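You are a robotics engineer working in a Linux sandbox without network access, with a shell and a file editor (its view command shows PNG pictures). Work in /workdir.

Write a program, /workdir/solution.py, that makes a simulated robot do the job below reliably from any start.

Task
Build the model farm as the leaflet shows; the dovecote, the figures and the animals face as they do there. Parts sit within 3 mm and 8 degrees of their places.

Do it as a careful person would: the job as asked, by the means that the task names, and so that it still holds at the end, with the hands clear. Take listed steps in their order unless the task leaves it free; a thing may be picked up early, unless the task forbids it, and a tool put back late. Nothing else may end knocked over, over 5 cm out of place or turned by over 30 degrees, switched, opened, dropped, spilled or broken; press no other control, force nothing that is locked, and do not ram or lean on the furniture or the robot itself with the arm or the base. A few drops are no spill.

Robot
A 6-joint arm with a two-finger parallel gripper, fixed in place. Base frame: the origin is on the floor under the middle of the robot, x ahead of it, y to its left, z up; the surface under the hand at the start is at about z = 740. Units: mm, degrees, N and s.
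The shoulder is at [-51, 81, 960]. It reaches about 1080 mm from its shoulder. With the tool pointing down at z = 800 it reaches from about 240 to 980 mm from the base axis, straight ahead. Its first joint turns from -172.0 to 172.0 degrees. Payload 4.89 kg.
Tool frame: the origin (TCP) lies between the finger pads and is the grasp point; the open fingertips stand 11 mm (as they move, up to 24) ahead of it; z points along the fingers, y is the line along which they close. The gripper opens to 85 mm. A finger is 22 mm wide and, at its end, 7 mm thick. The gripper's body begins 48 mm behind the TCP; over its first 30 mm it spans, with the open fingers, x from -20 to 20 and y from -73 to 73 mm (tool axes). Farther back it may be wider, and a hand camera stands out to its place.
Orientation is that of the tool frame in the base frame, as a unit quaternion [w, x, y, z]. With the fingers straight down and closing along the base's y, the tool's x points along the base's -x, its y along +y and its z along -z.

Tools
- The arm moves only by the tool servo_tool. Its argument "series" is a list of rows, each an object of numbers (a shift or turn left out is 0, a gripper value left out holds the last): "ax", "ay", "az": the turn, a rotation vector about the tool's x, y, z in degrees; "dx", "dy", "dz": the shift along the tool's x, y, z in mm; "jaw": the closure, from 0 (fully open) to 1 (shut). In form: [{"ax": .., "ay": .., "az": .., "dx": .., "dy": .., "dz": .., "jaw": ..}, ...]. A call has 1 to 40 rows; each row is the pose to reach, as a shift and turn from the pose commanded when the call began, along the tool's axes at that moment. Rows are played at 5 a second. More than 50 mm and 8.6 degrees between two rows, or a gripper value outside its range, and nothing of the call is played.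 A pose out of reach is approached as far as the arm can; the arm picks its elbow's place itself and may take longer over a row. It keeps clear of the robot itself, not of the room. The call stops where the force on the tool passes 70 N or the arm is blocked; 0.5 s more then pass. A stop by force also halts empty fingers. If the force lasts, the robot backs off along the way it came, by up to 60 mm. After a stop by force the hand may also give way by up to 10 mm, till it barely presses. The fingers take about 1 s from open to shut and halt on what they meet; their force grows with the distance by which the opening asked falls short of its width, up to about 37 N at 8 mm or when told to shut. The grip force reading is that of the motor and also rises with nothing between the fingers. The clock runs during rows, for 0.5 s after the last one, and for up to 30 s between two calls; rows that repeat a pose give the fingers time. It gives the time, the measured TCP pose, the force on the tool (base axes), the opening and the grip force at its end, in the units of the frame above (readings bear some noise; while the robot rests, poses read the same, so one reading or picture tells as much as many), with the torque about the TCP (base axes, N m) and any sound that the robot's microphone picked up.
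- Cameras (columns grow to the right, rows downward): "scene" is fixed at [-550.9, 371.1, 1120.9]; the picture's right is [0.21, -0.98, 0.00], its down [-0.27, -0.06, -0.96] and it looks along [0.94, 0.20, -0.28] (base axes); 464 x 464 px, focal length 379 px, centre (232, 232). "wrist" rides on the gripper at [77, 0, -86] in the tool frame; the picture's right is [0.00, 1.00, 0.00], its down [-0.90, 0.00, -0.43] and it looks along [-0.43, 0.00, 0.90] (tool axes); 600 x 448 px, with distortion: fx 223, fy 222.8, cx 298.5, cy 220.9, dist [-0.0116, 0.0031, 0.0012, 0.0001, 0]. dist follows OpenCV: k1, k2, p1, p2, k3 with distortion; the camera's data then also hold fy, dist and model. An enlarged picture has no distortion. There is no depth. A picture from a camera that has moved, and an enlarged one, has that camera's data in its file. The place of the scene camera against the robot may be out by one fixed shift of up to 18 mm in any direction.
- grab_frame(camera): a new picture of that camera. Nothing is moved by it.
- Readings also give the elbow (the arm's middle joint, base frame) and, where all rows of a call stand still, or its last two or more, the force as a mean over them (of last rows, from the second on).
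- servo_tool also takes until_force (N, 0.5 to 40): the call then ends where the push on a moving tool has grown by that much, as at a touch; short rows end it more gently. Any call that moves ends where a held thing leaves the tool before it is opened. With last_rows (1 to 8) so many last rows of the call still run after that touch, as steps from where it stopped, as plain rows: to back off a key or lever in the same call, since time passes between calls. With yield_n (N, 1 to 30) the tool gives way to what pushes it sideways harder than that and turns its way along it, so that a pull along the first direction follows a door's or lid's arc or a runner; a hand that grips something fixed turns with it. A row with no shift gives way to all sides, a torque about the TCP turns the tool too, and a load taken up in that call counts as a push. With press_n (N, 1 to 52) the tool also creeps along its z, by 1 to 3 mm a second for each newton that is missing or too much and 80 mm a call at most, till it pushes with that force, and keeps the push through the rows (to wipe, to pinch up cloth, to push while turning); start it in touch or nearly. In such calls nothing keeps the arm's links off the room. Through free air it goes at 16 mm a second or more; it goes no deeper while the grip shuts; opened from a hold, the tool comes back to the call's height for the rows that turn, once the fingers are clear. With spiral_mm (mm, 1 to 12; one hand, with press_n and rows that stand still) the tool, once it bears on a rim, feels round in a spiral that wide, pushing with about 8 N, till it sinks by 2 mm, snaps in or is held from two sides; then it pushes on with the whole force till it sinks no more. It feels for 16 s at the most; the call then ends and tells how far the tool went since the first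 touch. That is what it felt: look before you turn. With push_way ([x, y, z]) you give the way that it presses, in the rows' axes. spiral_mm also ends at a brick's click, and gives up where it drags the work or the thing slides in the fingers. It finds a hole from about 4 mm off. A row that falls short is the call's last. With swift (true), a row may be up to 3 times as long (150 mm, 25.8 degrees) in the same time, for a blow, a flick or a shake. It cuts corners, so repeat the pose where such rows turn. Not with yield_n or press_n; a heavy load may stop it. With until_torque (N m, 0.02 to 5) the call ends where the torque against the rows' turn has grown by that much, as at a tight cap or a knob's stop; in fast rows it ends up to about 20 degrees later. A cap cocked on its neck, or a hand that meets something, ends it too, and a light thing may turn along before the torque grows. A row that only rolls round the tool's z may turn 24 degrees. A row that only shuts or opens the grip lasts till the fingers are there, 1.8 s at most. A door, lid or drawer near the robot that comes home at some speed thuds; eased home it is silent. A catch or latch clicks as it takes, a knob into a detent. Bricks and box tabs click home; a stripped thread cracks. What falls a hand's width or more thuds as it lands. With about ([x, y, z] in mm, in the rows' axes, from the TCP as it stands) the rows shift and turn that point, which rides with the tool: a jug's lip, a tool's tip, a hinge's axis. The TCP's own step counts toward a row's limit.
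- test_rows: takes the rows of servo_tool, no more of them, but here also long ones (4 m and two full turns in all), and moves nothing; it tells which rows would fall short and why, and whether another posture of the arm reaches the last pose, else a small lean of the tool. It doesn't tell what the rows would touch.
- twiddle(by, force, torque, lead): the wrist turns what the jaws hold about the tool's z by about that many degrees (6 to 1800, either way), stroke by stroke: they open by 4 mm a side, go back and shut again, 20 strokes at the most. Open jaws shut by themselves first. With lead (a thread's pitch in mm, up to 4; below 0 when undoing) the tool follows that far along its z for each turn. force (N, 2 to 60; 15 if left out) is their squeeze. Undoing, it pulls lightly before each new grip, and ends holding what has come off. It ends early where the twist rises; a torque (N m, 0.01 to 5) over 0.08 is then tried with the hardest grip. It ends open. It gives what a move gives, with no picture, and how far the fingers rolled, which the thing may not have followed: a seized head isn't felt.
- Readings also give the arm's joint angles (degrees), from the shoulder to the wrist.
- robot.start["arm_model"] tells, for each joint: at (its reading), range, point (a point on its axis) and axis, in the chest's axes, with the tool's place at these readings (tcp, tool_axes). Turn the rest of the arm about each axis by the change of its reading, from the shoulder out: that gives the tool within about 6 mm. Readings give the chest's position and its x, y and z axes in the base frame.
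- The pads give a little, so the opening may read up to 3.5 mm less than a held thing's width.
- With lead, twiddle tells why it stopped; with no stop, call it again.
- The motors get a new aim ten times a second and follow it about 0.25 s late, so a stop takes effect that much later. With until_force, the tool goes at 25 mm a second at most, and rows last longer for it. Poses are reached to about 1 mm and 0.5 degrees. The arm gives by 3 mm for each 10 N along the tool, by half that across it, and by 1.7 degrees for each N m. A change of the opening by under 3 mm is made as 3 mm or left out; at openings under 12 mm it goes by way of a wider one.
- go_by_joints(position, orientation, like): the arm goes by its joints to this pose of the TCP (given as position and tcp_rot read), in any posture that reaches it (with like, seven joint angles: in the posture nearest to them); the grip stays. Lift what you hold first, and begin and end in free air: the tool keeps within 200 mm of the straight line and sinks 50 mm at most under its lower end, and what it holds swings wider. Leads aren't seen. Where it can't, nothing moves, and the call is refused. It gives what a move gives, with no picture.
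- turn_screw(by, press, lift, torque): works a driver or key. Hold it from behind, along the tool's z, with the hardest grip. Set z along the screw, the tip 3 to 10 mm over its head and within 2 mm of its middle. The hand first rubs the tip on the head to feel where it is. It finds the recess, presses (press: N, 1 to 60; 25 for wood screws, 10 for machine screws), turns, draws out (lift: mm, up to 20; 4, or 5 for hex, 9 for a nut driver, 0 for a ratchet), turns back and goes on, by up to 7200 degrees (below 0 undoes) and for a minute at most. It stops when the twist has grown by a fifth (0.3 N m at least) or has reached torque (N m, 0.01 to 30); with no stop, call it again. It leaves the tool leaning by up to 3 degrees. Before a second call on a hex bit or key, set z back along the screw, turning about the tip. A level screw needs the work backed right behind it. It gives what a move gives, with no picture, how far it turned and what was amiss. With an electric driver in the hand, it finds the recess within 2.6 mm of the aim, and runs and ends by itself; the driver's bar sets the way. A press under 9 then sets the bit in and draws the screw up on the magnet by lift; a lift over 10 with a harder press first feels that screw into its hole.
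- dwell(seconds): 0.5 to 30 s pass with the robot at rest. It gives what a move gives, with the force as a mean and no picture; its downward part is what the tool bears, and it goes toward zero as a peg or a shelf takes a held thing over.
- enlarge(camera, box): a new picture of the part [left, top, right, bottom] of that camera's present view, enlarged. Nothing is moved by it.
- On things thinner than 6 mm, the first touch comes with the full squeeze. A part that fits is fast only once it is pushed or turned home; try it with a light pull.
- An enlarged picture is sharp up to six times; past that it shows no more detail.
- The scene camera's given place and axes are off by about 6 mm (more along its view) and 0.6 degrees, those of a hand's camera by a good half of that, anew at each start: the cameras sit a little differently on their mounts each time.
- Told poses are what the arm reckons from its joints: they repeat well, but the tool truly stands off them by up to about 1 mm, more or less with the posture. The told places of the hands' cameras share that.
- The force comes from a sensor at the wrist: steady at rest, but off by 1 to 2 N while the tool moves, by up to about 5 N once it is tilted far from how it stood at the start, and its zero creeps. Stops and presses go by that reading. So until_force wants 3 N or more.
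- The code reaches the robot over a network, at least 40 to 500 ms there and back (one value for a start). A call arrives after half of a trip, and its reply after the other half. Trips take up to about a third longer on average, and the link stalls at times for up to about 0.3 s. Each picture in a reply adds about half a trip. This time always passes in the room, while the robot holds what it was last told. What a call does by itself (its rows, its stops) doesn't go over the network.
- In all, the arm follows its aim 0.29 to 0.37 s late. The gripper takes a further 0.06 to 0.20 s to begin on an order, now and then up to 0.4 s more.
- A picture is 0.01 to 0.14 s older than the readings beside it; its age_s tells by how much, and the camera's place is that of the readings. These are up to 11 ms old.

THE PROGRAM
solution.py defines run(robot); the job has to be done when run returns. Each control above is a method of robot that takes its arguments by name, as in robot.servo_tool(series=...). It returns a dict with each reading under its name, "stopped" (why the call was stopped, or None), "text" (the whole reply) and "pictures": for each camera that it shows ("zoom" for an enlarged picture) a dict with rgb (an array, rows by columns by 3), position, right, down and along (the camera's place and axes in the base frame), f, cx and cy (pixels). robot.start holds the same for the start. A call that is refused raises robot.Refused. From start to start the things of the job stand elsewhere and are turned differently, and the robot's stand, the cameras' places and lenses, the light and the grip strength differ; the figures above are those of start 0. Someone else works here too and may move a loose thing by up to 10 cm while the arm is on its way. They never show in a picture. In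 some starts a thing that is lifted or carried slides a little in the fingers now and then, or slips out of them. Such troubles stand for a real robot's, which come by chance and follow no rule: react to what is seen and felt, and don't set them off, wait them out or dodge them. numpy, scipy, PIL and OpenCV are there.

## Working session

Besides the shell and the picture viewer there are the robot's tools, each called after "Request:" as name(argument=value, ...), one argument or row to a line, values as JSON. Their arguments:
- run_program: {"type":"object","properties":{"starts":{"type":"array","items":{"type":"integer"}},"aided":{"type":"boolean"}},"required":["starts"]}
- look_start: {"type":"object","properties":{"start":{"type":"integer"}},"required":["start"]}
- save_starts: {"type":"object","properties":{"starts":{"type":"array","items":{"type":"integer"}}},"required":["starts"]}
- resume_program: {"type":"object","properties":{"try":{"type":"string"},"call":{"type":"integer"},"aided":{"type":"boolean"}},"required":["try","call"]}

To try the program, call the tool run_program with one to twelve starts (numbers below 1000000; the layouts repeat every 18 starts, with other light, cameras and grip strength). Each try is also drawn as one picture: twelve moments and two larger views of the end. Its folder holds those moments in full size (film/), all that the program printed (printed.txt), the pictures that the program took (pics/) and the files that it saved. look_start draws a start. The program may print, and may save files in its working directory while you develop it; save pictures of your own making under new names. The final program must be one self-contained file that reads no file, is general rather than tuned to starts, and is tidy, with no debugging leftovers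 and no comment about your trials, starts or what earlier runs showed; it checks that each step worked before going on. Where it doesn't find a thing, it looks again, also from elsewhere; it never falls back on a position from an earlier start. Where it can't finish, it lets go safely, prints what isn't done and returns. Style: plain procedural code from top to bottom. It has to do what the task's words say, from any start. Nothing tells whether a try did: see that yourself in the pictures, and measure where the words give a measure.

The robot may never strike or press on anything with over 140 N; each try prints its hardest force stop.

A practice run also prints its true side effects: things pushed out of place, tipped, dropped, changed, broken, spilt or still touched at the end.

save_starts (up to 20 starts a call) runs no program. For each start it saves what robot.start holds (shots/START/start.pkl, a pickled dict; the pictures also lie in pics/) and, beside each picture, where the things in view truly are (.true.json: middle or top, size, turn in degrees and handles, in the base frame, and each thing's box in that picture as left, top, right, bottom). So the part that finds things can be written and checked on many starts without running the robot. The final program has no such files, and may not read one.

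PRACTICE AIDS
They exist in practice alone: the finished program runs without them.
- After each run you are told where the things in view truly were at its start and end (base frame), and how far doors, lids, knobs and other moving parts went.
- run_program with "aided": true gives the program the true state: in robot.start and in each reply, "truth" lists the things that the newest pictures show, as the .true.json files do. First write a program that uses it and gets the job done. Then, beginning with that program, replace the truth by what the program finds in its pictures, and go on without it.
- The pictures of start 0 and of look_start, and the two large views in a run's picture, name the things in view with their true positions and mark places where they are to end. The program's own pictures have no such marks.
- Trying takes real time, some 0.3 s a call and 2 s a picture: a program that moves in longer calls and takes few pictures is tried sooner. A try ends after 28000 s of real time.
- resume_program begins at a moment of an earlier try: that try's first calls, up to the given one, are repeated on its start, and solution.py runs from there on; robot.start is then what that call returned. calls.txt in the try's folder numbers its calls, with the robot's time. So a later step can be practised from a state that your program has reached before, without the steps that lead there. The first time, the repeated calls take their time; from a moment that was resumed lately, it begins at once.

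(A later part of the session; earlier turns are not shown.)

```bash
cd /workdir/dev; ls; wc -l src/*.py; cat build.py; cat ed.py; cat dtrace.py
```

```text
__pycache__
base.py
build.py
cal3.npy
chk.py
col.out
col.pkl
col.py
colfit.py
dtrace.py
e1.py
e2.py
e3.py
e4.py
ed.py
geo.py
lib.py
m1.png
m2.png
m3.png
m4.png
meas.py
mkref.py
mont.py
p_a.out
p_b.out
plate.py
pt.sh
recal.pkl
recal.py
ref
show.py
sm.py
src
t1.py
t10.py
t11.py
t2.py
t3.py
t4.py
t5.py
t6.py
t7.py
t8.py
t9.py
tr.py
tune.out
tune.py
x_cal.py
x_fine.py
x_probe.py
x_survey.py
  200 src/a_geom.py
  187 src/b_parts.py
   76 src/c_kinds.py
  134 src/d_see.py
  222 src/e_arm.py
  106 src/f_plate.py
  273 src/g_search.py
  199 src/h_plan.py
  266 src/i_work.py
   45 src/j_run.py
 1708 total
import glob,sys,re
final='final' in sys.argv
extra=[a for a in sys.argv[1:] if a.endswith('.py')]
t=''.join(open(f).read() for f in sorted(glob.glob('/workdir/dev/src/[a-z]_*.py')))
if final: t=''.join(l for l in t.splitlines(True) if '# DEV' not in l)
else: t+='\n\n'+open('/workdir/dev/dtrace.py').read()+''.join('\n\n'+open(e).read() for e in extra)
open('/workdir/solution.py','w').write(t); compile(t,'s','exec'); print(len(t.splitlines()),'lines')
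def sub(f,a,b):
    f='/workdir/dev/src/'+f; t=open(f).read(); assert t.count(a)==1,(f,a,t.count(a)); open(f,'w').write(t.replace(a,b))
import pickle, time, os
cv2.setNumThreads(1)
_T0 = time.time()
_N = [0]
np.set_printoptions(suppress=True, linewidth=220, precision=2)
def trace(job, what, *a):
    f = open("trace.txt", "a")
    if what == "move":
        r, T, o = a
        job.t = r["t"]; _N[0] += 1
        D = inverse(T) @ job.tool
        extra = [l for l in r["text"].split("\n") if l.split(":")[0] not in ("t", "position", "mean force", "tcp_rot", "contact_force", "ft_torque", "grip_width", "finger_force", "elbow", "chest position", "chest axes", "joint angles", "joints allow a turn about the tool's z of")]
        print(f"  mv t={r['t']:.1f} at", job.tool[:3, 3], "err", job.tool[:3, 3] - T[:3, 3], turn_vector(D), "F", job.force, "gap", r["grip_width"], r["finger_force"], o or "", r["stopped"] or "", extra or "", file=f)
    elif what == "snap":
        v = a[0]; v.n = _N[0] = _N[0] + 1
        os.makedirs("v", exist_ok=True)
        pickle.dump(dict(told=v.told, told_f=v.told_f, centre=v.centre, size=v.size, tool=v.tool, gap=job.gap, farm=job.farm, mount=job.mount,
                         png=cv2.imencode(".png", v.rgb)[1]), open(f"v/{v.n:04d}.pkl", "wb"))
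        print(f"  snap {v.n}", file=f)
    else:
        print(f"[{getattr(job, 't', 0):.0f}s real {time.time() - _T0:.0f} cpu {time.process_time():.0f}]", what, *[np.round(x, 2) if isinstance(x, (float, np.ndarray)) else x for x in a], file=f)
```

```bash
cd /workdir/dev; cat src/a_geom.py src/b_parts.py src/c_kinds.py
```

```text
"""Builds the model farm of the leaflet.

All parts and the furniture are known as sets of convex pieces. The hand camera is calibrated on the green base plate,
the parts are found by fitting their shapes to pictures, and each is then gripped, stood up if it lies, led into its
socket under the camera's eye and checked there.

Lengths are in mm, angles in degrees, poses are 4 x 4 matrices. Unless told otherwise they are in the farm's frame:
the origin lies on the work board under the middle of the base plate, x runs to the right, y towards the leaflet.
"""
import functools
import itertools
from types import SimpleNamespace

import cv2
import numpy as np
from scipy import ndimage
from scipy.optimize import least_squares
from scipy.spatial import ConvexHull
from scipy.spatial.distance import cdist
from scipy.spatial.transform import Rotation

RANDOM = np.random.default_rng(0)
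X, Y, Z = np.eye(3)


# ---------------------------------------------------------------------------------------------------------- geometry

def unit(v):
    v = np.asarray(v, float)
    return v / np.maximum(np.linalg.norm(v, axis=-1, keepdims=True), 1e-9)


def pose(place=(0, 0, 0), axes=np.eye(3)):
    T = np.eye(4)
    T[:3, :3], T[:3, 3] = axes, place
    return T


def turn(axis, degrees):
    return pose(axes=Rotation.from_rotvec(np.asarray(axis) * degrees, degrees=True).as_matrix())


def inverse(T):
    return pose(-T[:3, :3].T @ T[:3, 3], T[:3, :3].T)


def apply(T, points):
    return np.asarray(points, float) @ T[:3, :3].T + T[:3, 3]


def nudge(step):
    """The pose for a shift (step[:3]) and a rotation vector (step[3:6])."""
    return pose(step[:3], Rotation.from_rotvec(step[3:6], degrees=True).as_matrix())


def turn_vector(T):
    return Rotation.from_matrix(T[:3, :3]).as_rotvec(degrees=True)


def angle(a, b):
    return float(np.degrees(np.arccos(np.clip(unit(a) @ unit(b), -1, 1))))


def turn_onto(a, b):
    """The shortest turn that takes direction a to direction b."""
    axis = np.cross(a, b)
    if np.linalg.norm(axis) < 1e-6:
        axis = np.cross(a, X if abs(a[0]) < 0.9 else Y)
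    return turn(unit(axis), angle(a, b))


def hull(material, points):
    return material, np.array(points, float)


def box(material, size, foot=(0, 0, 0)):
    """A box whose bottom has its middle at foot."""
    return hull(material, np.array(list(itertools.product((-.5, .5), (-.5, .5), (0, 1)))) * size + foot)


def lathe(material, profile, at=(0, 0, 0), sides=16):
    """A round piece about an upright axis; profile lists (radius, height)."""
    around = np.arange(sides) * 2 * np.pi / sides
    return hull(material, np.array([(r * np.cos(a), r * np.sin(a), z) for r, z in profile for a in around]) + at)


def rod(material, a, b, radius):
    way = np.subtract(b, a)
    points = lathe(material, [(radius, 0), (radius, np.linalg.norm(way))], sides=12)[1]
    return hull(material, apply(turn_onto(Z, unit(way)), points) + a)


def egg(material, middle, radii, dip=0):
    """An ellipsoid whose x axis dips by so many degrees."""
    profile = [(np.sin(a), np.cos(a)) for a in np.linspace(0, np.pi, 9)]
    points = lathe(material, profile, sides=12)[1][:, ::-1] * radii
    return hull(material, apply(turn(Y, dip), points) + middle)


def gable(material, length, width, eaves, ridge):
    return prism(material, length / 2, [(-width / 2, eaves), (width / 2, eaves), (0, ridge)])


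def arch(material, x, y, width, bottom, top):
    r = width / 2
    outline = [(-r, bottom), (r, bottom)] + [(r * np.cos(a), top - r + r * np.sin(a)) for a in np.linspace(0, np.pi, 7)]
    return hull(material, [(x + dx, y + dy, z) for dx, z in outline for dy in (-.2, .5)])


def opening(material, size, at):
    """A hole in a level face, drawn as a thin patch. One size makes it round."""
    if np.isscalar(size):
        return lathe(material, [(size / 2, -.08), (size / 2, .08)], at)
    return box(material, (*size, .16), np.subtract(at, (0, 0, .08)))


def prism(material, half_depth, outline):
    """A piece of even depth along x; outline lists (y, z)."""
    return hull(material, [(x, y, z) for x in (-half_depth, half_depth) for y, z in outline])


def solid(pieces):
    """Convex pieces as bounding planes, for tests of rays and points."""
    hulls = [ConvexHull(points) for _, points in pieces]
    planes = [h.equations[np.unique(h.equations.round(4), axis=0, return_index=True)[1]] for h in hulls]
    corners = [h.points[h.vertices] for h in hulls]
    every = np.vstack(corners)
    middle = (every.min(0) + every.max(0)) / 2
    return SimpleNamespace(hulls=hulls, planes=np.vstack(planes), first=np.cumsum([0] + [len(p) for p in planes[:-1]]),
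                           corners=corners, every=every, middle=middle,
                           radius=np.linalg.norm(every - middle, axis=1).max())


def gaps(shape, points):
    """About how far each point lies outside each piece; below zero it is inside."""
    return np.maximum.reduceat(points @ shape.planes[:, :3].T + shape.planes[:, 3], shape.first, axis=1)


def hidden(shape, points, eye, swell=-.15):
    """Which points the shape, grown by swell, hides from the eye. All is in the shape's frame."""
    start = points @ shape.planes[:, :3].T + shape.planes[:, 3] - swell
    rate = (eye - points) @ shape.planes[:, :3].T
    share = -start / np.where(np.abs(rate) < 1e-9, 1e-9, rate)
    enter = np.maximum.reduceat(np.where(rate <= -1e-9, share, 0), shape.first, axis=1)
    leave = np.minimum.reduceat(np.where(rate > -1e-9, share, 1), shape.first, axis=1)
    return (np.maximum(enter, 0) < np.minimum(leave, 1)).any(1)


def edge_samples(h, spacing):
    """Rows of a point, the edge's direction and the normals of its two faces, along the edges of a convex hull."""
    normals, rows = h.equations[:, :3], []
    for face, corner in itertools.product(range(len(h.simplices)), range(3)):
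        other = h.neighbors[face, corner]
        a, b = h.points[np.delete(h.simplices[face], corner)]
        length = np.linalg.norm(b - a)
        if other > face and normals[face] @ normals[other] < .9999 and length > .8:
            count = max(1, int(length / spacing))
            rows += [(*(a + (b - a) * (k + .5) / count), *(b - a) / length, *normals[face], *normals[other])
                     for k in range(count)]
    return np.array(rows)


def face_samples(h, area):
    """Rows of a point and its normal, one for so much area of a convex hull's surface."""
    triangles = h.points[h.simplices]
    areas = np.linalg.norm(np.cross(triangles[:, 1] - triangles[:, 0], triangles[:, 2] - triangles[:, 0]), axis=1)
    count = max(1, round(h.area / area))
    faces = np.searchsorted(np.cumsum(areas) / areas.sum(), (np.arange(count) + .5) / count)
    points = np.einsum("ni,nij->nj", RANDOM.dirichlet((1, 1, 1), count), triangles[faces])
    return np.hstack([points, h.equations[faces, :3]])


def bare_samples(shape, samples):
    """Joins the pieces' samples in random order, leaving out buried ones; the first column numbers the piece."""
    rows = RANDOM.permutation(np.vstack([np.insert(rows, 0, index, axis=1) for index, rows in enumerate(samples)]))
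    outside = gaps(shape, rows[:, 1:4])
    outside[np.arange(len(rows)), rows[:, 0].astype(int)] = 1
    return rows[outside.min(1) > .02]


def model(pieces, spacing=1.5, area=2.):
    """A solid with samples of its edges (rim) and of its surface (skin). Wide roofs, whose edges are ribbed, get few."""
    shape = solid(pieces)
    materials = np.array([material for material, _ in pieces])
    holes = np.array([np.ptp(points[:, 2]) < .2 for _, points in pieces])
    ribbed = (materials != WOOD) & [np.ptp(points[:, 1]) > 100 for _, points in pieces]
    rim = bare_samples(shape, [edge_samples(h, spacing * (4 if few else 1)) for h, few in zip(shape.hulls, ribbed)])
    rim[holes[rim[:, 0].astype(int)]] *= [1] * 7 + [-1, -1, 1] * 2  # the walls of a hole face inwards
    shape.rim = SimpleNamespace(piece=rim[:, 0], at=rim[:, 1:4], way=rim[:, 4:7], left=rim[:, 7:10], right=rim[:, 10:13],
                                sharp=(rim[:, 7:10] * rim[:, 10:13]).sum(1) < .8)
    skin = bare_samples(shape, [face_samples(h, area) for h in shape.hulls])
    shape.skin = SimpleNamespace(piece=skin[:, 0], material=materials[skin[:, 0].astype(int)], at=skin[:, 1:4],
                                 normal=skin[:, 4:7])
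    return shape


def trimmed(shape, keep):
    """The shape with only some of its rim samples."""
    rim = SimpleNamespace(**{name: rows[keep] for name, rows in vars(shape.rim).items()})
    return SimpleNamespace(**{**vars(shape), "rim": rim})


# ------------------------------------------------------------------------------------------------------------ shapes

(OCHRE, WALNUT, TILE, STONE, RECESS, BRASS, LEAF, MOSS, GREY, WHITE, BLACK, BLUE, RED, CLOAK, STRAW, LILAC,
 GRASS, WOOD) = range(18)
TABLE, TRAY_TOP, SOCKET_FLOOR, PLATE_TOP = -12, 9, 10, 20
TABLE_HEIGHT = 740  # above the floor


def long_wall():
    return [box(OCHRE, (130, 12, 75))]


def short_wall():
    pieces = [box(OCHRE, (12, 38, 75))]
    for side in (-1, 1):
        pieces += [box(BLACK, (.8, 12, 18.4), (side * 6.1, 0, 36.9))]
        pieces += [box(BLUE, (1.0, 7.2, 20.2), (side * 5.8, y, 36.3)) for y in (-9.5, 9.5)]
    return pieces


def post():
    return [box(WALNUT, (14, 14, 63)), lathe(STRAW, [(3.1, 62), (3.0, 70.6), (1.9, 73)])]


def beam():
    return [box(WALNUT, (140, 18, 12))] + [opening(BLACK, 7, (x, 0, z)) for x in (-59, 59) for z in (0, 12)]


def barn_roof():
    return [box(WALNUT, (104, 56, 7)), box(WALNUT, (150, 106, 3.9), (0, 0, 7.4)), gable(TILE, 150, 106, 10.5, 33.4),
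            box(OCHRE, (18, 18, 30), (0, 0, 24)), opening(BLACK, (12.0, 12.0), (0, 0, 54))]


def dovecote_foot():
    return [box(STONE, (48, 48, 60)), opening(RECESS, (32.9, 33.1), (0, 0, 60)), arch(BLUE, 0, -24, 18.2, 10.4, 43.9)]


def dovecote_loft():
    return ([box(STONE, (32, 32, 9)), box(STONE, (48, 48, 42), (0, 0, 8)), opening(RECESS, (33, 33), (0, 0, 50)),
             box(LEAF, (42, 1, 5.3), (0, -23.9, 16.6))] + [arch(BLACK, x, -24, 8, 23.5, 36) for x in (-13, 0, 13)])


def dovecote_roof():
    slopes = np.vstack([box(TILE, (56, 56, 10.5), (0, 0, 8.5))[1], box(TILE, (16, 16, 1), (0, 0, 34.1))[1]])
    return [box(TILE, (32, 32, 9)), hull(TILE, slopes), box(TILE, (16, 16, 13), (0, 0, 34)),
            opening(BLACK, 7.2, (0, 0, 47))]


def finial():
    return [lathe(BRASS, [(2.1, 0), (2.7, 1), (3.0, 13)]), lathe(BRASS, [(7, 12.0), (7, 22.1), (2.5, 25.5)]),
            egg(BRASS, (0, 0, 29.0), (4.4, 4.5, 4.4)), lathe(BRASS, [(1.7, 31), (.5, 42)], sides=12)]


def well():
    return [box(STONE, (38, 38, 32)), opening(BLACK, 16.1, (0, 0, 32))] + [opening(BLACK, 5.8, (x, 0, 32)) for x in (-13.9, 14.0)]


def canopy():
    return ([lathe(BLACK, [(1.5, 0), (2.2, 1.5), (2.2, 42)], (x, 0, 0), 12) for x in (-14.0, 14.0)]
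            + [rod(WALNUT, (-13, 0, 31.3), (13, 0, 31.2), 2.7), box(WALNUT, (37.1, 16.8, 9), (0, 0, 40.6)),
               gable(TILE, 40, 22, 49.4, 57)])


def cypress():
    return [box(WALNUT, (16, 16, 12.3)),
            lathe(LEAF, [(7.4, 11.3), (11.0, 20), (12.6, 32), (12.4, 50), (10.1, 70), (6.8, 90), (.8, 110)], sides=12)]


def donkey():
    pieces = [box(MOSS, (48, 18, 11.7)), egg(GREY, (-1.8, 0, 36.8), (19.4, 8.6, 8.5)),
              rod(GREY, (11.8, 0, 39.9), (18.3, 0, 50.2), 4.2), egg(BLACK, (22.8, 0, 49.9), (7.1, 4.2, 4.3), 20)]
    for side in (-1, 1):
        pieces += [rod(GREY, (x, side * 4.2, 9), (x, side * 3.9, 32), 2.0) for x in (-14.1, 9.7)]
        pieces += [rod(BLACK, (18.3, side * 2, 52), (17.3, side * 3.5, 60.1), 1.3)]
    return pieces


def sheep():
    pieces = [box(MOSS, (32, 18, 12.2)), egg(WHITE, (-2.1, 0, 29.0), (12.9, 8.6, 8.5)),
              rod(WHITE, (7.0, 0, 31), (11.8, 0, 37.8), 4.1), egg(BLACK, (15.0, 0, 37.7), (7.2, 4.3, 4.3), 20)]
    for side in (-1, 1):
        pieces += [rod(BLACK, (x, side * 4.0, 11), (x, side * 4.1, 25), 2.1) for x in (-9.8, 6.5)]
        pieces += [rod(BLACK, (12.0, side * 2, 40.3), (11, side * 6.7, 41), 1.3)]
    return pieces


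def figure(dress, hat, extras):
    pieces = [box(MOSS, (22, 22, 12.0)), lathe(dress, [(10.5, 11), (8.5, 46.0), (4.0, 52.0)]),
              egg(STRAW, (0, 0, 56.5), (5.5, 5.5, 5.5)), lathe(hat, [(9.5, 61.0), (9.5, 62.5)]),
              lathe(hat, [(5.0, 62), (4.6, 68.0)])]
    for side in (-1, 1):
        pieces += [rod(dress, (side * 8.0, 0, 47.5), (side * 10.6, -2.0, 37.5), 2.5),
                   rod(dress, (side * 10.6, -2.0, 37.5), (side * 4.5, -8.5, 34.0), 2.3)]
    return pieces + extras


def shepherd():
    return figure(CLOAK, BLACK, [rod(STRAW, (7.1, -10.8, 11), (6.9, -10.6, 64), 1)])


def flower_seller():
    apron = [(x, y + dy, z) for x in (-5.6, 5.5) for y, z in ((-10.7, 13.4), (-10.9, 33)) for dy in (0, 2)]
    lavender = [(x, y, z) for w, z in ((0.9, 30), (6.4, 47)) for x in (-w, w) for y in (-12.0, -10)]
    return figure(RED, STRAW, [hull(OCHRE, apron), hull(LILAC, lavender)])


def hen_keeper():
    return figure(WHITE, BLUE, [egg(STRAW, (0, -8.8, 39.8), (5.1, 4.0, 6.3)), box(RED, (8.0, 1.8, 4.0), (0, -9.1, 47.1))])


def bulk(build):
    """What the fingers feel of a part; for the finely shaped ones it is plainer than their looks."""
    pieces = build()
    if build in (donkey, sheep):
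        half, top = (24, 56) if build is donkey else (16, 42)
        profile = [(-.8 * half, 12), (-.8 * half, top * .84), (half - 7, top), (half, top), (half + 5, top * .89),
                   (half + 5, top * .79), (.7 * half, 12)]
        return [pieces[0], hull(GREY, [(x, y, z) for x, z in profile for y in (-8.5, 8.5)])]
    if build is canopy:
        return pieces[:2] + [prism(TILE, 20, [(-11, 42), (11, 42), (-11, 49), (11, 49), (0, 57)])]
    if build in FIGURES:
        return [pieces[0], lathe(WHITE, [(10.4, 12), (9.6, 46)], sides=10), lathe(WHITE, [(7, 45), (7, 67)])]
    if build is finial:
        return [pieces[0], lathe(BRASS, [(7, 12), (7, 22)]), lathe(BRASS, [(1.9, 21), (1.7, 42)])]
    return pieces[:1] if build is short_wall else pieces


FIGURES = (shepherd, flower_seller, hen_keeper)

# The plate's sockets: x, y and their size.
SOCKETS = [(-75, 70, 131, 13), (-134, 39, 13, 39), (-16, 39, 13, 39), (-134, -3, 15, 15), (-16, -3, 15, 15),
           (-75, 25, 49, 19), (50, -48, 39, 39), (80, 45, 49, 49), (27, 62, 17, 17), (132, 55, 17, 17),
           (-73, -60, 33, 19), (-127, -58, 23, 23), (-15, -58, 23, 23), (115, -52, 23, 23)]


def slab(material, *spans):
    return hull(material, list(itertools.product(*spans)))


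def plate():
    return ([slab(GRASS, (-160, 150), (-88, 88), (SOCKET_FLOOR, PLATE_TOP))]
            + [opening(BLACK, size, (x, y, PLATE_TOP)) for x, y, *size in SOCKETS])


def furniture():
    """The table, the work board, the plate, the two trays and the two holders."""
    return [slab(WOOD, (-570, 560), (-254, 550), (-40, TABLE)), slab(WOOD, (-425, 415), (-209, 119), (TABLE, 0)),
            slab(WOOD, (-160, 150), (-88, 88), (0, PLATE_TOP)), slab(WOOD, (-410, -185), (-25, 112), (0, TRAY_TOP)),
            slab(WOOD, (185, 403), (-90, 112), (0, TRAY_TOP)), slab(WOOD, (350, 410), (-155, -125), (0, 24)),
            slab(WOOD, (80, 110), (-180, -150), (0, 12))]


def leaflet():
    """The room that the leaflet on its stand may take."""
    return [hull(WHITE, [(x, y, z) for x in (-135, 440) for y, z in ((135, TABLE), (275, 280), (520, TABLE))])]


def finger_tip(gap):
    """How far the fingertips stand ahead of the TCP."""
    return np.sqrt(57.5 ** 2 - (gap / 2 - 5.7) ** 2) - 33.2


@functools.cache
def hand(gap):
    """The hand in the tool's frame, opened by gap. cloud samples all of it; front is what its camera can see of it."""
    h, t = gap / 2, finger_tip(gap)
    elbow = 62 + gap * .14
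    sides = [(11, [(h, t), (h + 7.3, t), (h, t - 38), (h + 7.3, t - 38)]),
             (12, [(h + 7, t - 7), (h + 13, t - 7), (h + 32, t - 46), (h + 32, t - 56), (h + 1, t - 50), (h + 1, t - 38)]),
             (19.5, [(h + 1, t - 39), (h + 14, t - 39), (h + 14, t - 48), (h + 1, t - 50), (7, -75), (20, -80)]),
             (14, [(h + 20, t - 46), (h + 32, t - 46), (elbow, -62), (elbow, -100), (20, -100)])]
    pieces = [prism(BLACK, depth, np.multiply(outline, (side, 1))) for depth, outline in sides for side in (-1, 1)]
    pieces += [prism(BLACK, 20, [(-16, -48), (16, -48), (42, -78), (-42, -78)]), lathe(BLACK, [(38, -78), (40, -190)]),
               box(BLACK, (35, 28, 52), (-37.5, 0, -112)), box(BLACK, (42, 14, 33), (55, 0, -125)),
               hull(BLACK, [(x, y, z) for y in (-14, 14) for x, z in ((64, -76), (87, -62), (98, -88), (73, -106))])]
    shape = solid(pieces)
    shape.front = solid(pieces[:10])
    edges = bare_samples(shape, [edge_samples(h, 4) for h in shape.hulls])
    faces = bare_samples(shape, [face_samples(h, 30) for h in shape.hulls])
    points = np.vstack([edges[:, 1:4], faces[faces[:, 6] > -.7, 1:4]])
    coarse = np.where(points[:, 2:] > t - 25, points // 4, points // 9 + 100)
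    points = np.vstack([shape.every, points[np.unique(coarse, axis=0, return_index=True)[1]]])
    shape.cloud = np.vstack([points[points[:, 2] > -130], lathe(BLACK, [(45, z) for z in (-145, -165, -190)])[1],
                             lathe(BLACK, [(r, z) for r in (70, 110, 150) for z in (-195, -290)], sides=12)[1]])
    return shape


# ------------------------------------------------------------------------------------------------------------- kinds

# For each shape: how many turns about its upright axis look alike, how deep it goes into its place, and the slots
# that the trays have for it.
KINDS = {long_wall: (2, 10, [(-275, 80)]), short_wall: (2, 10, [(-389.5, 80), (-389.5, 5)]),
         post: (4, 10, [(-325, 10), (-275, 10)]), donkey: (1, 10, [(-220, 10)]), beam: (2, 10, []),
         barn_roof: (2, 7, []), well: (2, 10, [(300, 65)]), dovecote_foot: (1, 10, [(220, 65)]), canopy: (2, 10, []),
         dovecote_loft: (1, 8, []), dovecote_roof: (4, 8, []), finial: (8, 12, []),
         cypress: (4, 10, [(375, 80), (375, 10)]), sheep: (1, 10, [(325, -70)]), shepherd: (1, 10, [(210, -20)]),
         flower_seller: (1, 10, [(265, -20)]), hen_keeper: (1, 10, [(320, -10)])}

# The leaflet's steps in their order: the shape, its place and the shapes that it is lined up with, if not the plate.
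STEPS = [(short_wall, (-134, 39, 10), []), (short_wall, (-16, 39, 10), []), (long_wall, (-75, 70, 10), []),
         (post, (-134, -3, 10), []), (post, (-16, -3, 10), []), (donkey, (-75, 25, 10), []),
         (beam, (-75, -3, 73), [post]), (barn_roof, (-75, 35, 78), []),
         (well, (50, -48, 10), []), (dovecote_foot, (80, 45, 10), []),
         (canopy, (50, -48, 32), [well]), (dovecote_loft, (80, 45, 62), [dovecote_foot]),
         (dovecote_roof, (80, 45, 104), [dovecote_loft]), (finial, (80, 45, 139), [dovecote_roof]),
         (cypress, (27, 62, 10), []), (cypress, (132, 55, 10), []), (sheep, (-73, -60, 10), []),
         (shepherd, (-127, -58, 10), []), (flower_seller, (-15, -58, 10), []), (hen_keeper, (115, -52, 10), [])]

SIGHTS = unit([p for p in itertools.product(range(-2, 3), repeat=3) if 2 in np.abs(p)])
SPOTS = 200


def resting_faces(shape, centre, tipping):
    """The directions that can point down with the shape at rest, even if it is tipped by so many degrees."""
    planes = ConvexHull(shape.every - centre).equations
    faces = []
    for normal in planes[np.argsort(-planes[:, 3]), :3]:
        rays = apply(turn_onto(Z, normal), [apply(turn(Z, a) @ turn(X, tipping), Z) for a in range(0, 360, 45)])
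        exits = planes[(rays @ planes[:, :3].T / -planes[:, 3]).argmax(1), :3]
        if (exits @ normal > .9995).all() and all(face @ normal < .99 for face in faces):
            faces.append(normal)
    return faces


def edges_seen(shape, eye):
    chosen = facing_edges(shape, eye)[0][:2 * SPOTS]
    return chosen[~hidden(shape, shape.rim.at[chosen], eye, -.05)]


def make_kind(build):
    folds, depth, slots = KINDS[build]
    shape, body = model(build()), model(bulk(build))
    centre = np.average([(c.min(0) + c.mean(0) * 2 + c.max(0)) / 4 for c in body.corners], 0, [h.area for h in body.hulls])
    spots, normals = shape.skin.at[:SPOTS], shape.skin.normal[:SPOTS]
    showing = np.array([np.maximum(normals @ way, 0) * ~hidden(shape, spots, 500 * way, -.05) for way in SIGHTS])
    lines = np.array([np.resize(edges_seen(shape, 500 * way), SPOTS) for way in SIGHTS])
    alike = [turn(Z, 360 * k / folds) for k in range(folds)]
    if build in (beam, long_wall):
        alike += [T @ pose(2 * shape.middle) @ turn(X, 180) for T in alike]
    corners = body.every[ConvexHull(body.every).vertices]
    carved = build in (donkey, sheep, cypress, *FIGURES)
    true = trimmed(shape, (shape.rim.piece == 0) | (RANDOM.random(len(shape.rim.at)) < (.15 if carved else 1)))
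    marks = trimmed(shape, cdist(shape.rim.at * (-1, -1, 1), shape.rim.at).min(1) > 1.2) if folds == 1 else None
    return SimpleNamespace(build=build, name=build.__name__.replace("_", " "), shape=shape, body=body, true=true,
                           marks=marks, centre=centre, alike=alike, depth=depth, slots=slots, lines=lines,
                           showing=showing.astype(np.float32), corners=corners, grips=None,
                           cloud=np.vstack([corners, body.rim.at[:250], body.skin.at[:150]]),
                           lies=[-Z] + resting_faces(body, centre, 0), rests=resting_faces(body, centre, 4))


def make_parts(lawn):
    """One record for each part and one for each place; places are in the order of the steps."""
    kinds = {build: make_kind(build) for build in KINDS}
    parts = [SimpleNamespace(kind=kinds[build], pose=None, last=None, failed=[]) for build, _, _ in STEPS]
    places = []
    for build, at, bearers in STEPS:
        pieces = [(material, points + spot) for other, spot, _ in STEPS if other in bearers for material, points in other()]
        near = np.linalg.norm((lawn.rim.at - at)[:, :2], axis=1) < 130
        seat = model(pieces, 1., 1e4) if bearers else trimmed(lawn, near)
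        places.append(SimpleNamespace(kind=kinds[build], pose=pose(at), bearers=bearers, seat=seat, tries=0))
    return parts, places
```

```bash
cd /workdir/dev; cat src/d_see.py src/e_arm.py
```

```text
# ---------------------------------------------------------------------------------------------------------- pictures

def make_view(picture):
    """A picture with its camera's pose as told (base frame); place_view() puts it into the farm's frame.

    light holds the picture without its gamma: blur does not shift the edges in that.
    """
    rgb = np.ascontiguousarray(picture["rgb"], np.uint8)
    axes = Rotation.from_matrix(np.array([picture["right"], picture["down"], picture["along"]]).T).as_matrix()
    return SimpleNamespace(told=pose(picture["position"], axes), told_f=picture["f"],
                           centre=np.array([picture["cx"], picture["cy"]]) - .5,
                           rgb=rgb, light=(rgb / np.float32(255)) ** 2.2, edges=None, size=np.array(rgb.shape[1::-1]))


def place_view(view, farm, mount):
    """farm is the farm's pose in the base frame; mount is the camera's error: shift, turn and zoom in percent."""
    view.pose = inverse(farm) @ view.told @ nudge(mount)
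    view.eye, view.f = view.pose[:3, 3], view.told_f * (1 + mount[6] / 100)
    return view


def project(view, points):
    local = (points - view.eye) @ view.pose[:3, :3]
    return view.centre + view.f * local[..., :2] / np.maximum(local[..., 2:], 1)


def in_frame(view, pixels, margin=1):
    return ((pixels >= margin) & (pixels <= view.size - 1 - margin)).all(-1)


def sample(image, pixels):
    """The image's values at an array of pixels, rows by columns by 2."""
    pixels = np.clip(pixels, -9, 9999).astype(np.float32)
    return cv2.remap(image, pixels[..., 0], pixels[..., 1], cv2.INTER_LINEAR, borderMode=cv2.BORDER_REPLICATE)


def in_sight(view, points, others):
    """Which points lie in the picture and behind none of the others, given as (shape, pose, swell)."""
    clear = in_frame(view, project(view, points), 3)
    if not clear.any():
        return clear
    middle = points.mean(0)
    extent = np.linalg.norm(points - middle, axis=1).max()
    way = view.eye - middle
    for shape, T, swell in others:
        offset = apply(T, shape.middle) - middle
        aside = offset - way * np.clip(offset @ way / (way @ way), 0, 1)
        if np.linalg.norm(aside) < shape.radius + extent + 3 and clear.any():
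            back = inverse(T)
            clear[clear] = ~hidden(shape, apply(back, points[clear]), apply(back, view.eye), swell)
    return clear


def facing_edges(shape, eye):
    """The numbers of the rim samples that make an edge for this eye, and which of all samples are contours."""
    rim = shape.rim
    left, right = (rim.left * (eye - rim.at)).sum(1), (rim.right * (eye - rim.at)).sum(1)
    return np.flatnonzero((left * right < 0) | (rim.sharp & (left > 0))), left * right < 0


def outline(shape, T, view, others, most=500):
    """The numbers of the rim samples that should show as edges, and which of these are contours."""
    chosen, contour = facing_edges(shape, apply(inverse(T), view.eye))
    chosen = chosen[:most][in_sight(view, apply(T, shape.rim.at[chosen[:most]]), [(shape, T, -.05)] + others)]
    return chosen, contour[chosen]


def edge_frames(view, points, ways):
    """For points on edges: their pixels, the edges' normals in the picture and the pixels per mm."""
    pixels = project(view, points)
    along = unit(project(view, points + ways * .1) - pixels)
    return pixels, along[:, ::-1] * (1, -1), view.f / ((points - view.eye) @ view.pose[:3, 2])


def find_edges(view, pixels, normals, reach):
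    """Looks across each expected edge, up to reach pixels; gives the offset and the contrast of the edge found."""
    steps = np.arange(-np.ceil(reach) - 3, np.ceil(reach) + 3.1, .5)
    line = pixels[:, None] + normals[:, None] * steps[:, None]
    sideways = normals[:, None, ::-1] * (1.5, -1.5)
    light = np.mean([sample(view.light, line + k * sideways) for k in (-1, 0, 1)], axis=0)
    colours = light ** (1 / 2.2)
    slope, contrast = (np.linalg.norm(ndimage.gaussian_filter1d(profile, 1.6, axis=1, order=1, mode="nearest"), axis=2)
                       for profile in (light, colours))
    contrast = 2 * contrast[:, 1:-1] / (colours.mean((1, 2))[:, None] + .1)
    before, here, after = slope[:, :-2], slope[:, 1:-1], slope[:, 2:]
    peaks = (here >= before) & (here > after) & (np.abs(steps[1:-1]) <= reach + .5)
    merit = peaks * np.sqrt(contrast) * np.exp(-(steps[1:-1] / reach) ** 2)
    best = np.arange(len(pixels)), merit.argmax(1)
    curve = np.minimum(before[best] - 2 * here[best] + after[best], -1e-9)
    offset = steps[1:-1][best[1]] + np.clip(.25 * (before[best] - after[best]) / curve, -.25, .25)
    return offset, contrast[best] * peaks[best]


def fit_pose(shape, T, views, others, reaches=(2, 1.5, 1, .7, .5), slack=None, around=None):
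    """Moves a shape till its edges lie on those in the views. Gives its pose and each view's share of matched edges.

    reaches are the search ranges of the rounds in mm. slack says how far the shape is expected to lie from T, as
    shifts and turns along the axes of the pose around.
    """
    around = pose(apply(T, shape.middle)) if around is None else around
    slack = np.array((10, 10, 10, 20, 20, 20) if slack is None else slack, float)
    start, step, shares = inverse(around) @ T, np.zeros(6), []
    for reach in reaches:
        rates, misses, weights, shares = [], [], [], []
        for view in views:
            chosen, contour = outline(shape, T, view, others + view.hand)
            if len(chosen) < 8:
                shares.append(np.nan)
                continue
            points = apply(T, shape.rim.at[chosen])
            pixels, normals, scale = edge_frames(view, points, shape.rim.way[chosen] @ T[:3, :3].T)
            offset, contrast = find_edges(view, pixels, normals, max(1.5, reach * scale.mean()))
            moved = [around @ nudge(step + .01 * e) @ start for e in np.eye(6)]
            rates.append(np.array([((project(view, apply(M, shape.rim.at[chosen])) - pixels) * normals).sum(1) * 100
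                                   for M in moved]).T / scale[:, None])
            misses.append(offset / scale)
            trust = np.clip(contrast / .06 - .15, 0, 1)
            weight = np.where(contour, 1, .5) * np.minimum(1, scale.mean() / 3)
            weights.append(trust * weight)
            hit = np.abs(offset) < np.maximum(1, .45 * scale)
            shares.append(float(np.average(hit * np.minimum(1, trust * 3), weights=weight)))
        if not rates:
            break
        rates, misses, weights = np.vstack(rates), np.concatenate(misses), np.concatenate(weights)
        change = np.zeros(6)
        for width in (reach, .6 * reach, .4 * reach, .35 * reach):
            w = weights / (1 + ((misses - rates @ change) / width) ** 2) ** 2
            change = np.linalg.solve(rates.T @ (rates * w[:, None]) + np.diag(slack ** -2.),
                                     rates.T @ (w * misses) - step / slack ** 2)
        step = step + change
        T = around @ nudge(step) @ start
    return T, np.array(shares)


# ----------------------------------------------------------------------------------------------------------- heights

MAP_CORNER, MAP_SIZE = np.array([-800, -400]), (850, 1600)
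MARGINS = (1, 3, 7)


def raise_heights(heights, shape, T):
    """Enters a shape's upper side into a height map of 1 mm cells."""
    planes = shape.planes @ inverse(T)
    for corners, faces in zip(shape.corners, np.split(planes, shape.first[1:])):
        corners = apply(T, corners)[:, :2] - MAP_CORNER
        x0, y0 = np.maximum(corners.min(0), 0).astype(int)
        x1, y1 = np.clip(corners.max(0) + 2, 0, MAP_SIZE[::-1]).astype(int)
        x, y = np.arange(x0, x1) + MAP_CORNER[0], np.arange(y0, y1)[:, None] + MAP_CORNER[1]
        top, bottom = np.full((len(y), len(x)), 1e4), np.full((len(y), len(x)), -1e4)
        for a, b, c, d in faces:
            if c > -1e-4:
                top = np.minimum(top, (.2 * np.hypot(a, b) - d - a * x - b * y) / max(c, 1e-4))
            else:
                bottom = np.maximum(bottom, (.2 * np.hypot(a, b) - d - a * x - b * y) / c)
        patch = heights[y0:y1, x0:x1]
        patch[:] = np.where(top >= bottom, np.maximum(patch, top), patch)
    return heights


def map_heights(job, without=None):
    """Maps the furniture and all known parts but one, as they are and widened by each of the margins."""
    job.heights = job.ground.copy()
    for part in job.parts:
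        if part is not without and part.pose is not None:
            raise_heights(job.heights, part.kind.body, part.pose)
    job.wide = [cv2.dilate(job.heights, cv2.getStructuringElement(cv2.MORPH_ELLIPSE, (2 * m + 1, 2 * m + 1)))
                for m in MARGINS]


def cells(points):
    column = np.clip((points[..., 0] + (.5 - MAP_CORNER[0])).astype(np.int32), 0, MAP_SIZE[1] - 1)
    return np.clip((points[..., 1] + (.5 - MAP_CORNER[1])).astype(np.int32), 0, MAP_SIZE[0] - 1) * MAP_SIZE[1] + column


def spread(poses, points):
    """The points as each of the poses places them."""
    return points.astype(np.float32) @ poses[:, :3, :3].astype(np.float32).swapaxes(1, 2) + poses[:, None, :3, 3].astype(np.float32)


def headroom(maps, poses, cloud):
    """For each map and pose: how high the cloud stays above the map."""
    room = [np.zeros((len(maps), 0))]
    for first in range(0, len(poses), 100):
        points = spread(poses[first:first + 100], cloud)
        where = cells(points)
        room.append([(points[..., 2] - heights.take(where)).min(1) for heights in maps])
    return np.hstack(room)


# --------------------------------------------------------------------------------------------------------------- arm

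def posture(job, tools):
    """For tool poses: the span from shoulder to wrist, the wrist's distance from the robot's column, the fifth
    joint's axis and the last joint's angle."""
    tools = job.farm @ tools
    z = tools[..., :3, 2]
    wrist = tools[..., :3, 3] - 242 * z - job.shoulder
    radius = np.hypot(wrist[..., 0], wrist[..., 1])
    swing = np.arctan2(wrist[..., 1], wrist[..., 0]) - np.arcsin(np.minimum(1, 133.9 / radius))
    across = np.stack([-np.sin(swing), np.cos(swing), 0 * swing], -1)
    axis = unit(np.cross(across, z))
    span = np.linalg.norm(np.cross(wrist + 100 * axis, across), axis=-1)
    x = tools[..., :3, 0]
    roll = np.degrees(np.arctan2((np.cross(axis, x) * z).sum(-1), (axis * x).sum(-1)))
    return span, radius, axis @ job.farm[:3, :3], roll


def reachable(job, tools, spare=0):
    span, radius, _, roll = posture(job, tools)
    return (span < 812 - spare) & (span > 195 + spare) & (radius > 215 + spare) & (np.abs(roll) < 173 - spare / 2)


def raised(T, height):
    return pose((0, 0, height)) @ T


def glide(job, start, end, stride=45.):
    """Poses from start to end: the TCP goes straight, the tool tilts the short way and the last joint turns evenly."""
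    rolls = posture(job, np.array([start, end]))[3]
    count = max(1, int(np.ceil(np.linalg.norm(end[:3, 3] - start[:3, 3]) / stride)))
    while True:
        shares = np.linspace(0, 1, count + 1)
        poses = start + (end - start) * shares[:, None, None]
        z = poses[:, :3, 2] = unit(poses[:, :3, 2])
        axis, roll = posture(job, poses)[2], np.radians(np.interp(shares, (0, 1), rolls))[:, None]
        poses[:, :3, 0] = axis * np.cos(roll) + np.cross(z, axis) * np.sin(roll)
        poses[:, :3, 1] = np.cross(z, poses[:, :3, 0])
        turns = Rotation.from_matrix(poses[:-1, :3, :3].swapaxes(1, 2) @ poses[1:, :3, :3]).magnitude()
        if np.degrees(turns.max()) < 8:
            return list(poses[1:])
        count += 1


def read(job, reply):
    job.told = pose(reply["position"], Rotation.from_quat(reply["tcp_rot"], scalar_first=True).as_matrix())
    job.tool = inverse(job.farm) @ job.told
    job.gap = reply["grip_width"]
    job.force = np.array(reply.get("mean force", reply["contact_force"])) @ job.farm[:3, :3]


def move(job, poses, gap=None, **options):
    """Leads the tool through the poses and tells whether it got to the last.

    Rows count from the commanded pose, which is not told; job.aim reckons it and is drawn towards the readings.
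    """
    for first in range(0, len(poses), 36):
        series = []
        for T in poses[first:first + 36]:
            step = inverse(job.aim) @ T
            row = dict(zip(("dx", "dy", "dz", "ax", "ay", "az"), np.r_[step[:3, 3], turn_vector(step)].round(3).tolist()))
            series.append(row if gap is None else dict(row, jaw=float(np.clip(1 - gap / 85, 0, 1))))
        reply = job.robot.servo_tool(series=series, **options)
        read(job, reply)
        trace(job, "move", reply, T, options)  # DEV
        off = inverse(T) @ job.tool
        far = np.linalg.norm(off[:3, 3])
        job.aim = job.tool if reply["stopped"] or far > 1.6 else T @ nudge(np.r_[off[:3, 3], turn_vector(off)] / 4)
        if reply["stopped"] or far > 6:
            return False
    return True


def go(job, target, gap=None, stride=45., **options):
    """Goes straight to a pose and comes to rest there."""
    return move(job, glide(job, job.tool, target, stride) + [target] * 2, gap, **options)


def cruise_height(job, start, end, cloud):
    """The TCP height at which the cloud clears all things between two poses."""
    poses = np.array([start] + glide(job, start, end, 12))
    return (poses[:, 2, 3] - headroom(job.wide[-1:], poses, cloud)[0]).max()


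def set_jaw(job, gap):
    reply = job.robot.servo_tool(series=[{"jaw": float(np.clip(1 - gap / 85, 0, 1))}] * 3)
    read(job, reply)
    trace(job, "move", reply, job.tool, {"jaw": gap})  # DEV


def feel(job, way, steps, force=4):
    """Moves the tool along a direction in such steps till it meets something. Tells whether it did."""
    poses = [pose(way * length) @ job.aim for length in np.cumsum(steps)]
    return not move(job, poses + poses[-1:], until_force=force)


def clear_of_all(job, tool, gap):
    """The tool's pose, raised till the hand clears everything however far it is shut."""
    cloud = np.vstack([hand(round(gap * share)).cloud for share in (0, .5, 1)])
    return raised(tool, max(0, 9 - headroom(job.wide[1:2], tool[None], cloud)[0, 0]))


def travel(job, target, gap=None, load=np.zeros((0, 3))):
    """Goes up, over everything in the way and down to the target. load is a cloud of what the hand holds."""
    cloud = np.vstack([hand(round(job.gap)).cloud, hand(round(job.gap if gap is None else gap)).cloud, load])
    level = cruise_height(job, job.tool, target, cloud) + 18
    up, over = (raised(T, max(0, level - T[2, 3])) for T in (job.tool, target))
    poses = glide(job, job.tool, up, 30) + [up] * 2 if up[2, 3] > job.tool[2, 3] else []
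    poses += glide(job, up, over) + [over] * 2
    poses += glide(job, over, target, 25) + [target] * 2 if over[2, 3] > target[2, 3] else []
    return move(job, poses, gap)


# ------------------------------------------------------------------------------------------------------------ camera

def snap(job, points):
    """An enlarged picture from the hand's camera that just holds the points."""
    camera = job.tool @ job.camera @ nudge(job.mount)
    local = apply(inverse(camera), points)
    pixels = np.clip(job.lens.centre + job.lens.told_f * local[:, :2] / np.maximum(local[:, 2:], 1), 0, job.lens.size)
    half = min(max(50, *np.ptp(pixels, axis=0) * (.5, .67) + 3), job.lens.size[0] / 2 - 3) * np.array([1, .747])
    middle = np.clip((pixels.min(0) + pixels.max(0)) / 2, half, job.lens.size - half)
    reply = job.robot.enlarge(camera="wrist", box=np.r_[middle - half, middle + half].astype(int).tolist())
    view = place_view(make_view(reply["pictures"]["zoom"]), job.farm, job.mount)
    view.tool, view.hand = job.told, [(hand(round(job.gap)).front, job.tool, 1)]
    trace(job, "snap", view)  # DEV
    return view


def cube(middle, half):
    return np.array(list(itertools.product((-1, 1), repeat=3))) * half + middle


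def viewpoint(job, target, azimuth, slant, distance, side=None):
    """A tool pose, high above all loose parts, from which the camera sees the target about as wished. The azimuth
    tells where the camera stands, seen from the target; side tells where it should lie, seen from the tool."""
    leans = [np.eye(4)] + [turn(apply(turn(Z, a), X), lean) for lean in (14, 28, 40) for a in range(0, 360, 30)]
    axes = np.array([lean @ turn(Z, yaw) @ turn(X, 180) for lean in leans for yaw in range(0, 360, 20)])
    rays = unit([(x, y, 1) for x in (-.45, 0, .45) for y in (-.27, -.5)]) @ job.camera[:3, :3].T
    offsets = np.array([job.camera[:3, 3] + ray * distance * k for ray in rays for k in (1, 1.15, 1.35)])
    tools = np.repeat(axes[:, None], len(offsets), 1)
    tools[..., :3, 3] = target - spread(axes, offsets)
    tools = tools.reshape(-1, 4, 4)
    tools = tools[reachable(job, tools, 12) & (tools[:, 2, 3] > 150)]
    sight = (tools @ job.camera)[:, :3, 3] - target
    wish = apply(turn(Z, azimuth) @ turn(Y, slant), Z)
    seconds = np.maximum(np.linalg.norm(tools[:, :3, 3] - job.tool[:3, 3], axis=1) / 220,
                         np.abs(posture(job, tools)[3] - posture(job, job.tool)[3]) / 40)
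    cost = (np.linalg.norm(unit(sight) - wish, axis=1) * 8 + np.linalg.norm(sight, axis=1) / distance * 4
            + (1 + tools[:, 2, 2]) * 3 + seconds * .4)
    if side is not None:
        cost -= tools[:, :3, 0] @ apply(turn(Z, side), X) * 8
    tools = tools[np.argsort(cost)[:400]]
    clear = headroom(job.wide[-1:], tools, hand(85).cloud[::3])[0] > 40
    return tools[clear.argmax()] if clear.any() else None


def look(job, middle, half, azimuth, slant, distance, side=None):
    """Takes the camera to a viewpoint and pictures a box. Gives a list of one view, or of none."""
    tool = viewpoint(job, middle, azimuth, slant, distance, side)
    if tool is None:
        return []
    if not travel(job, tool):
        read(job, job.robot.dwell(seconds=1))
    return [snap(job, cube(middle, half))]
```

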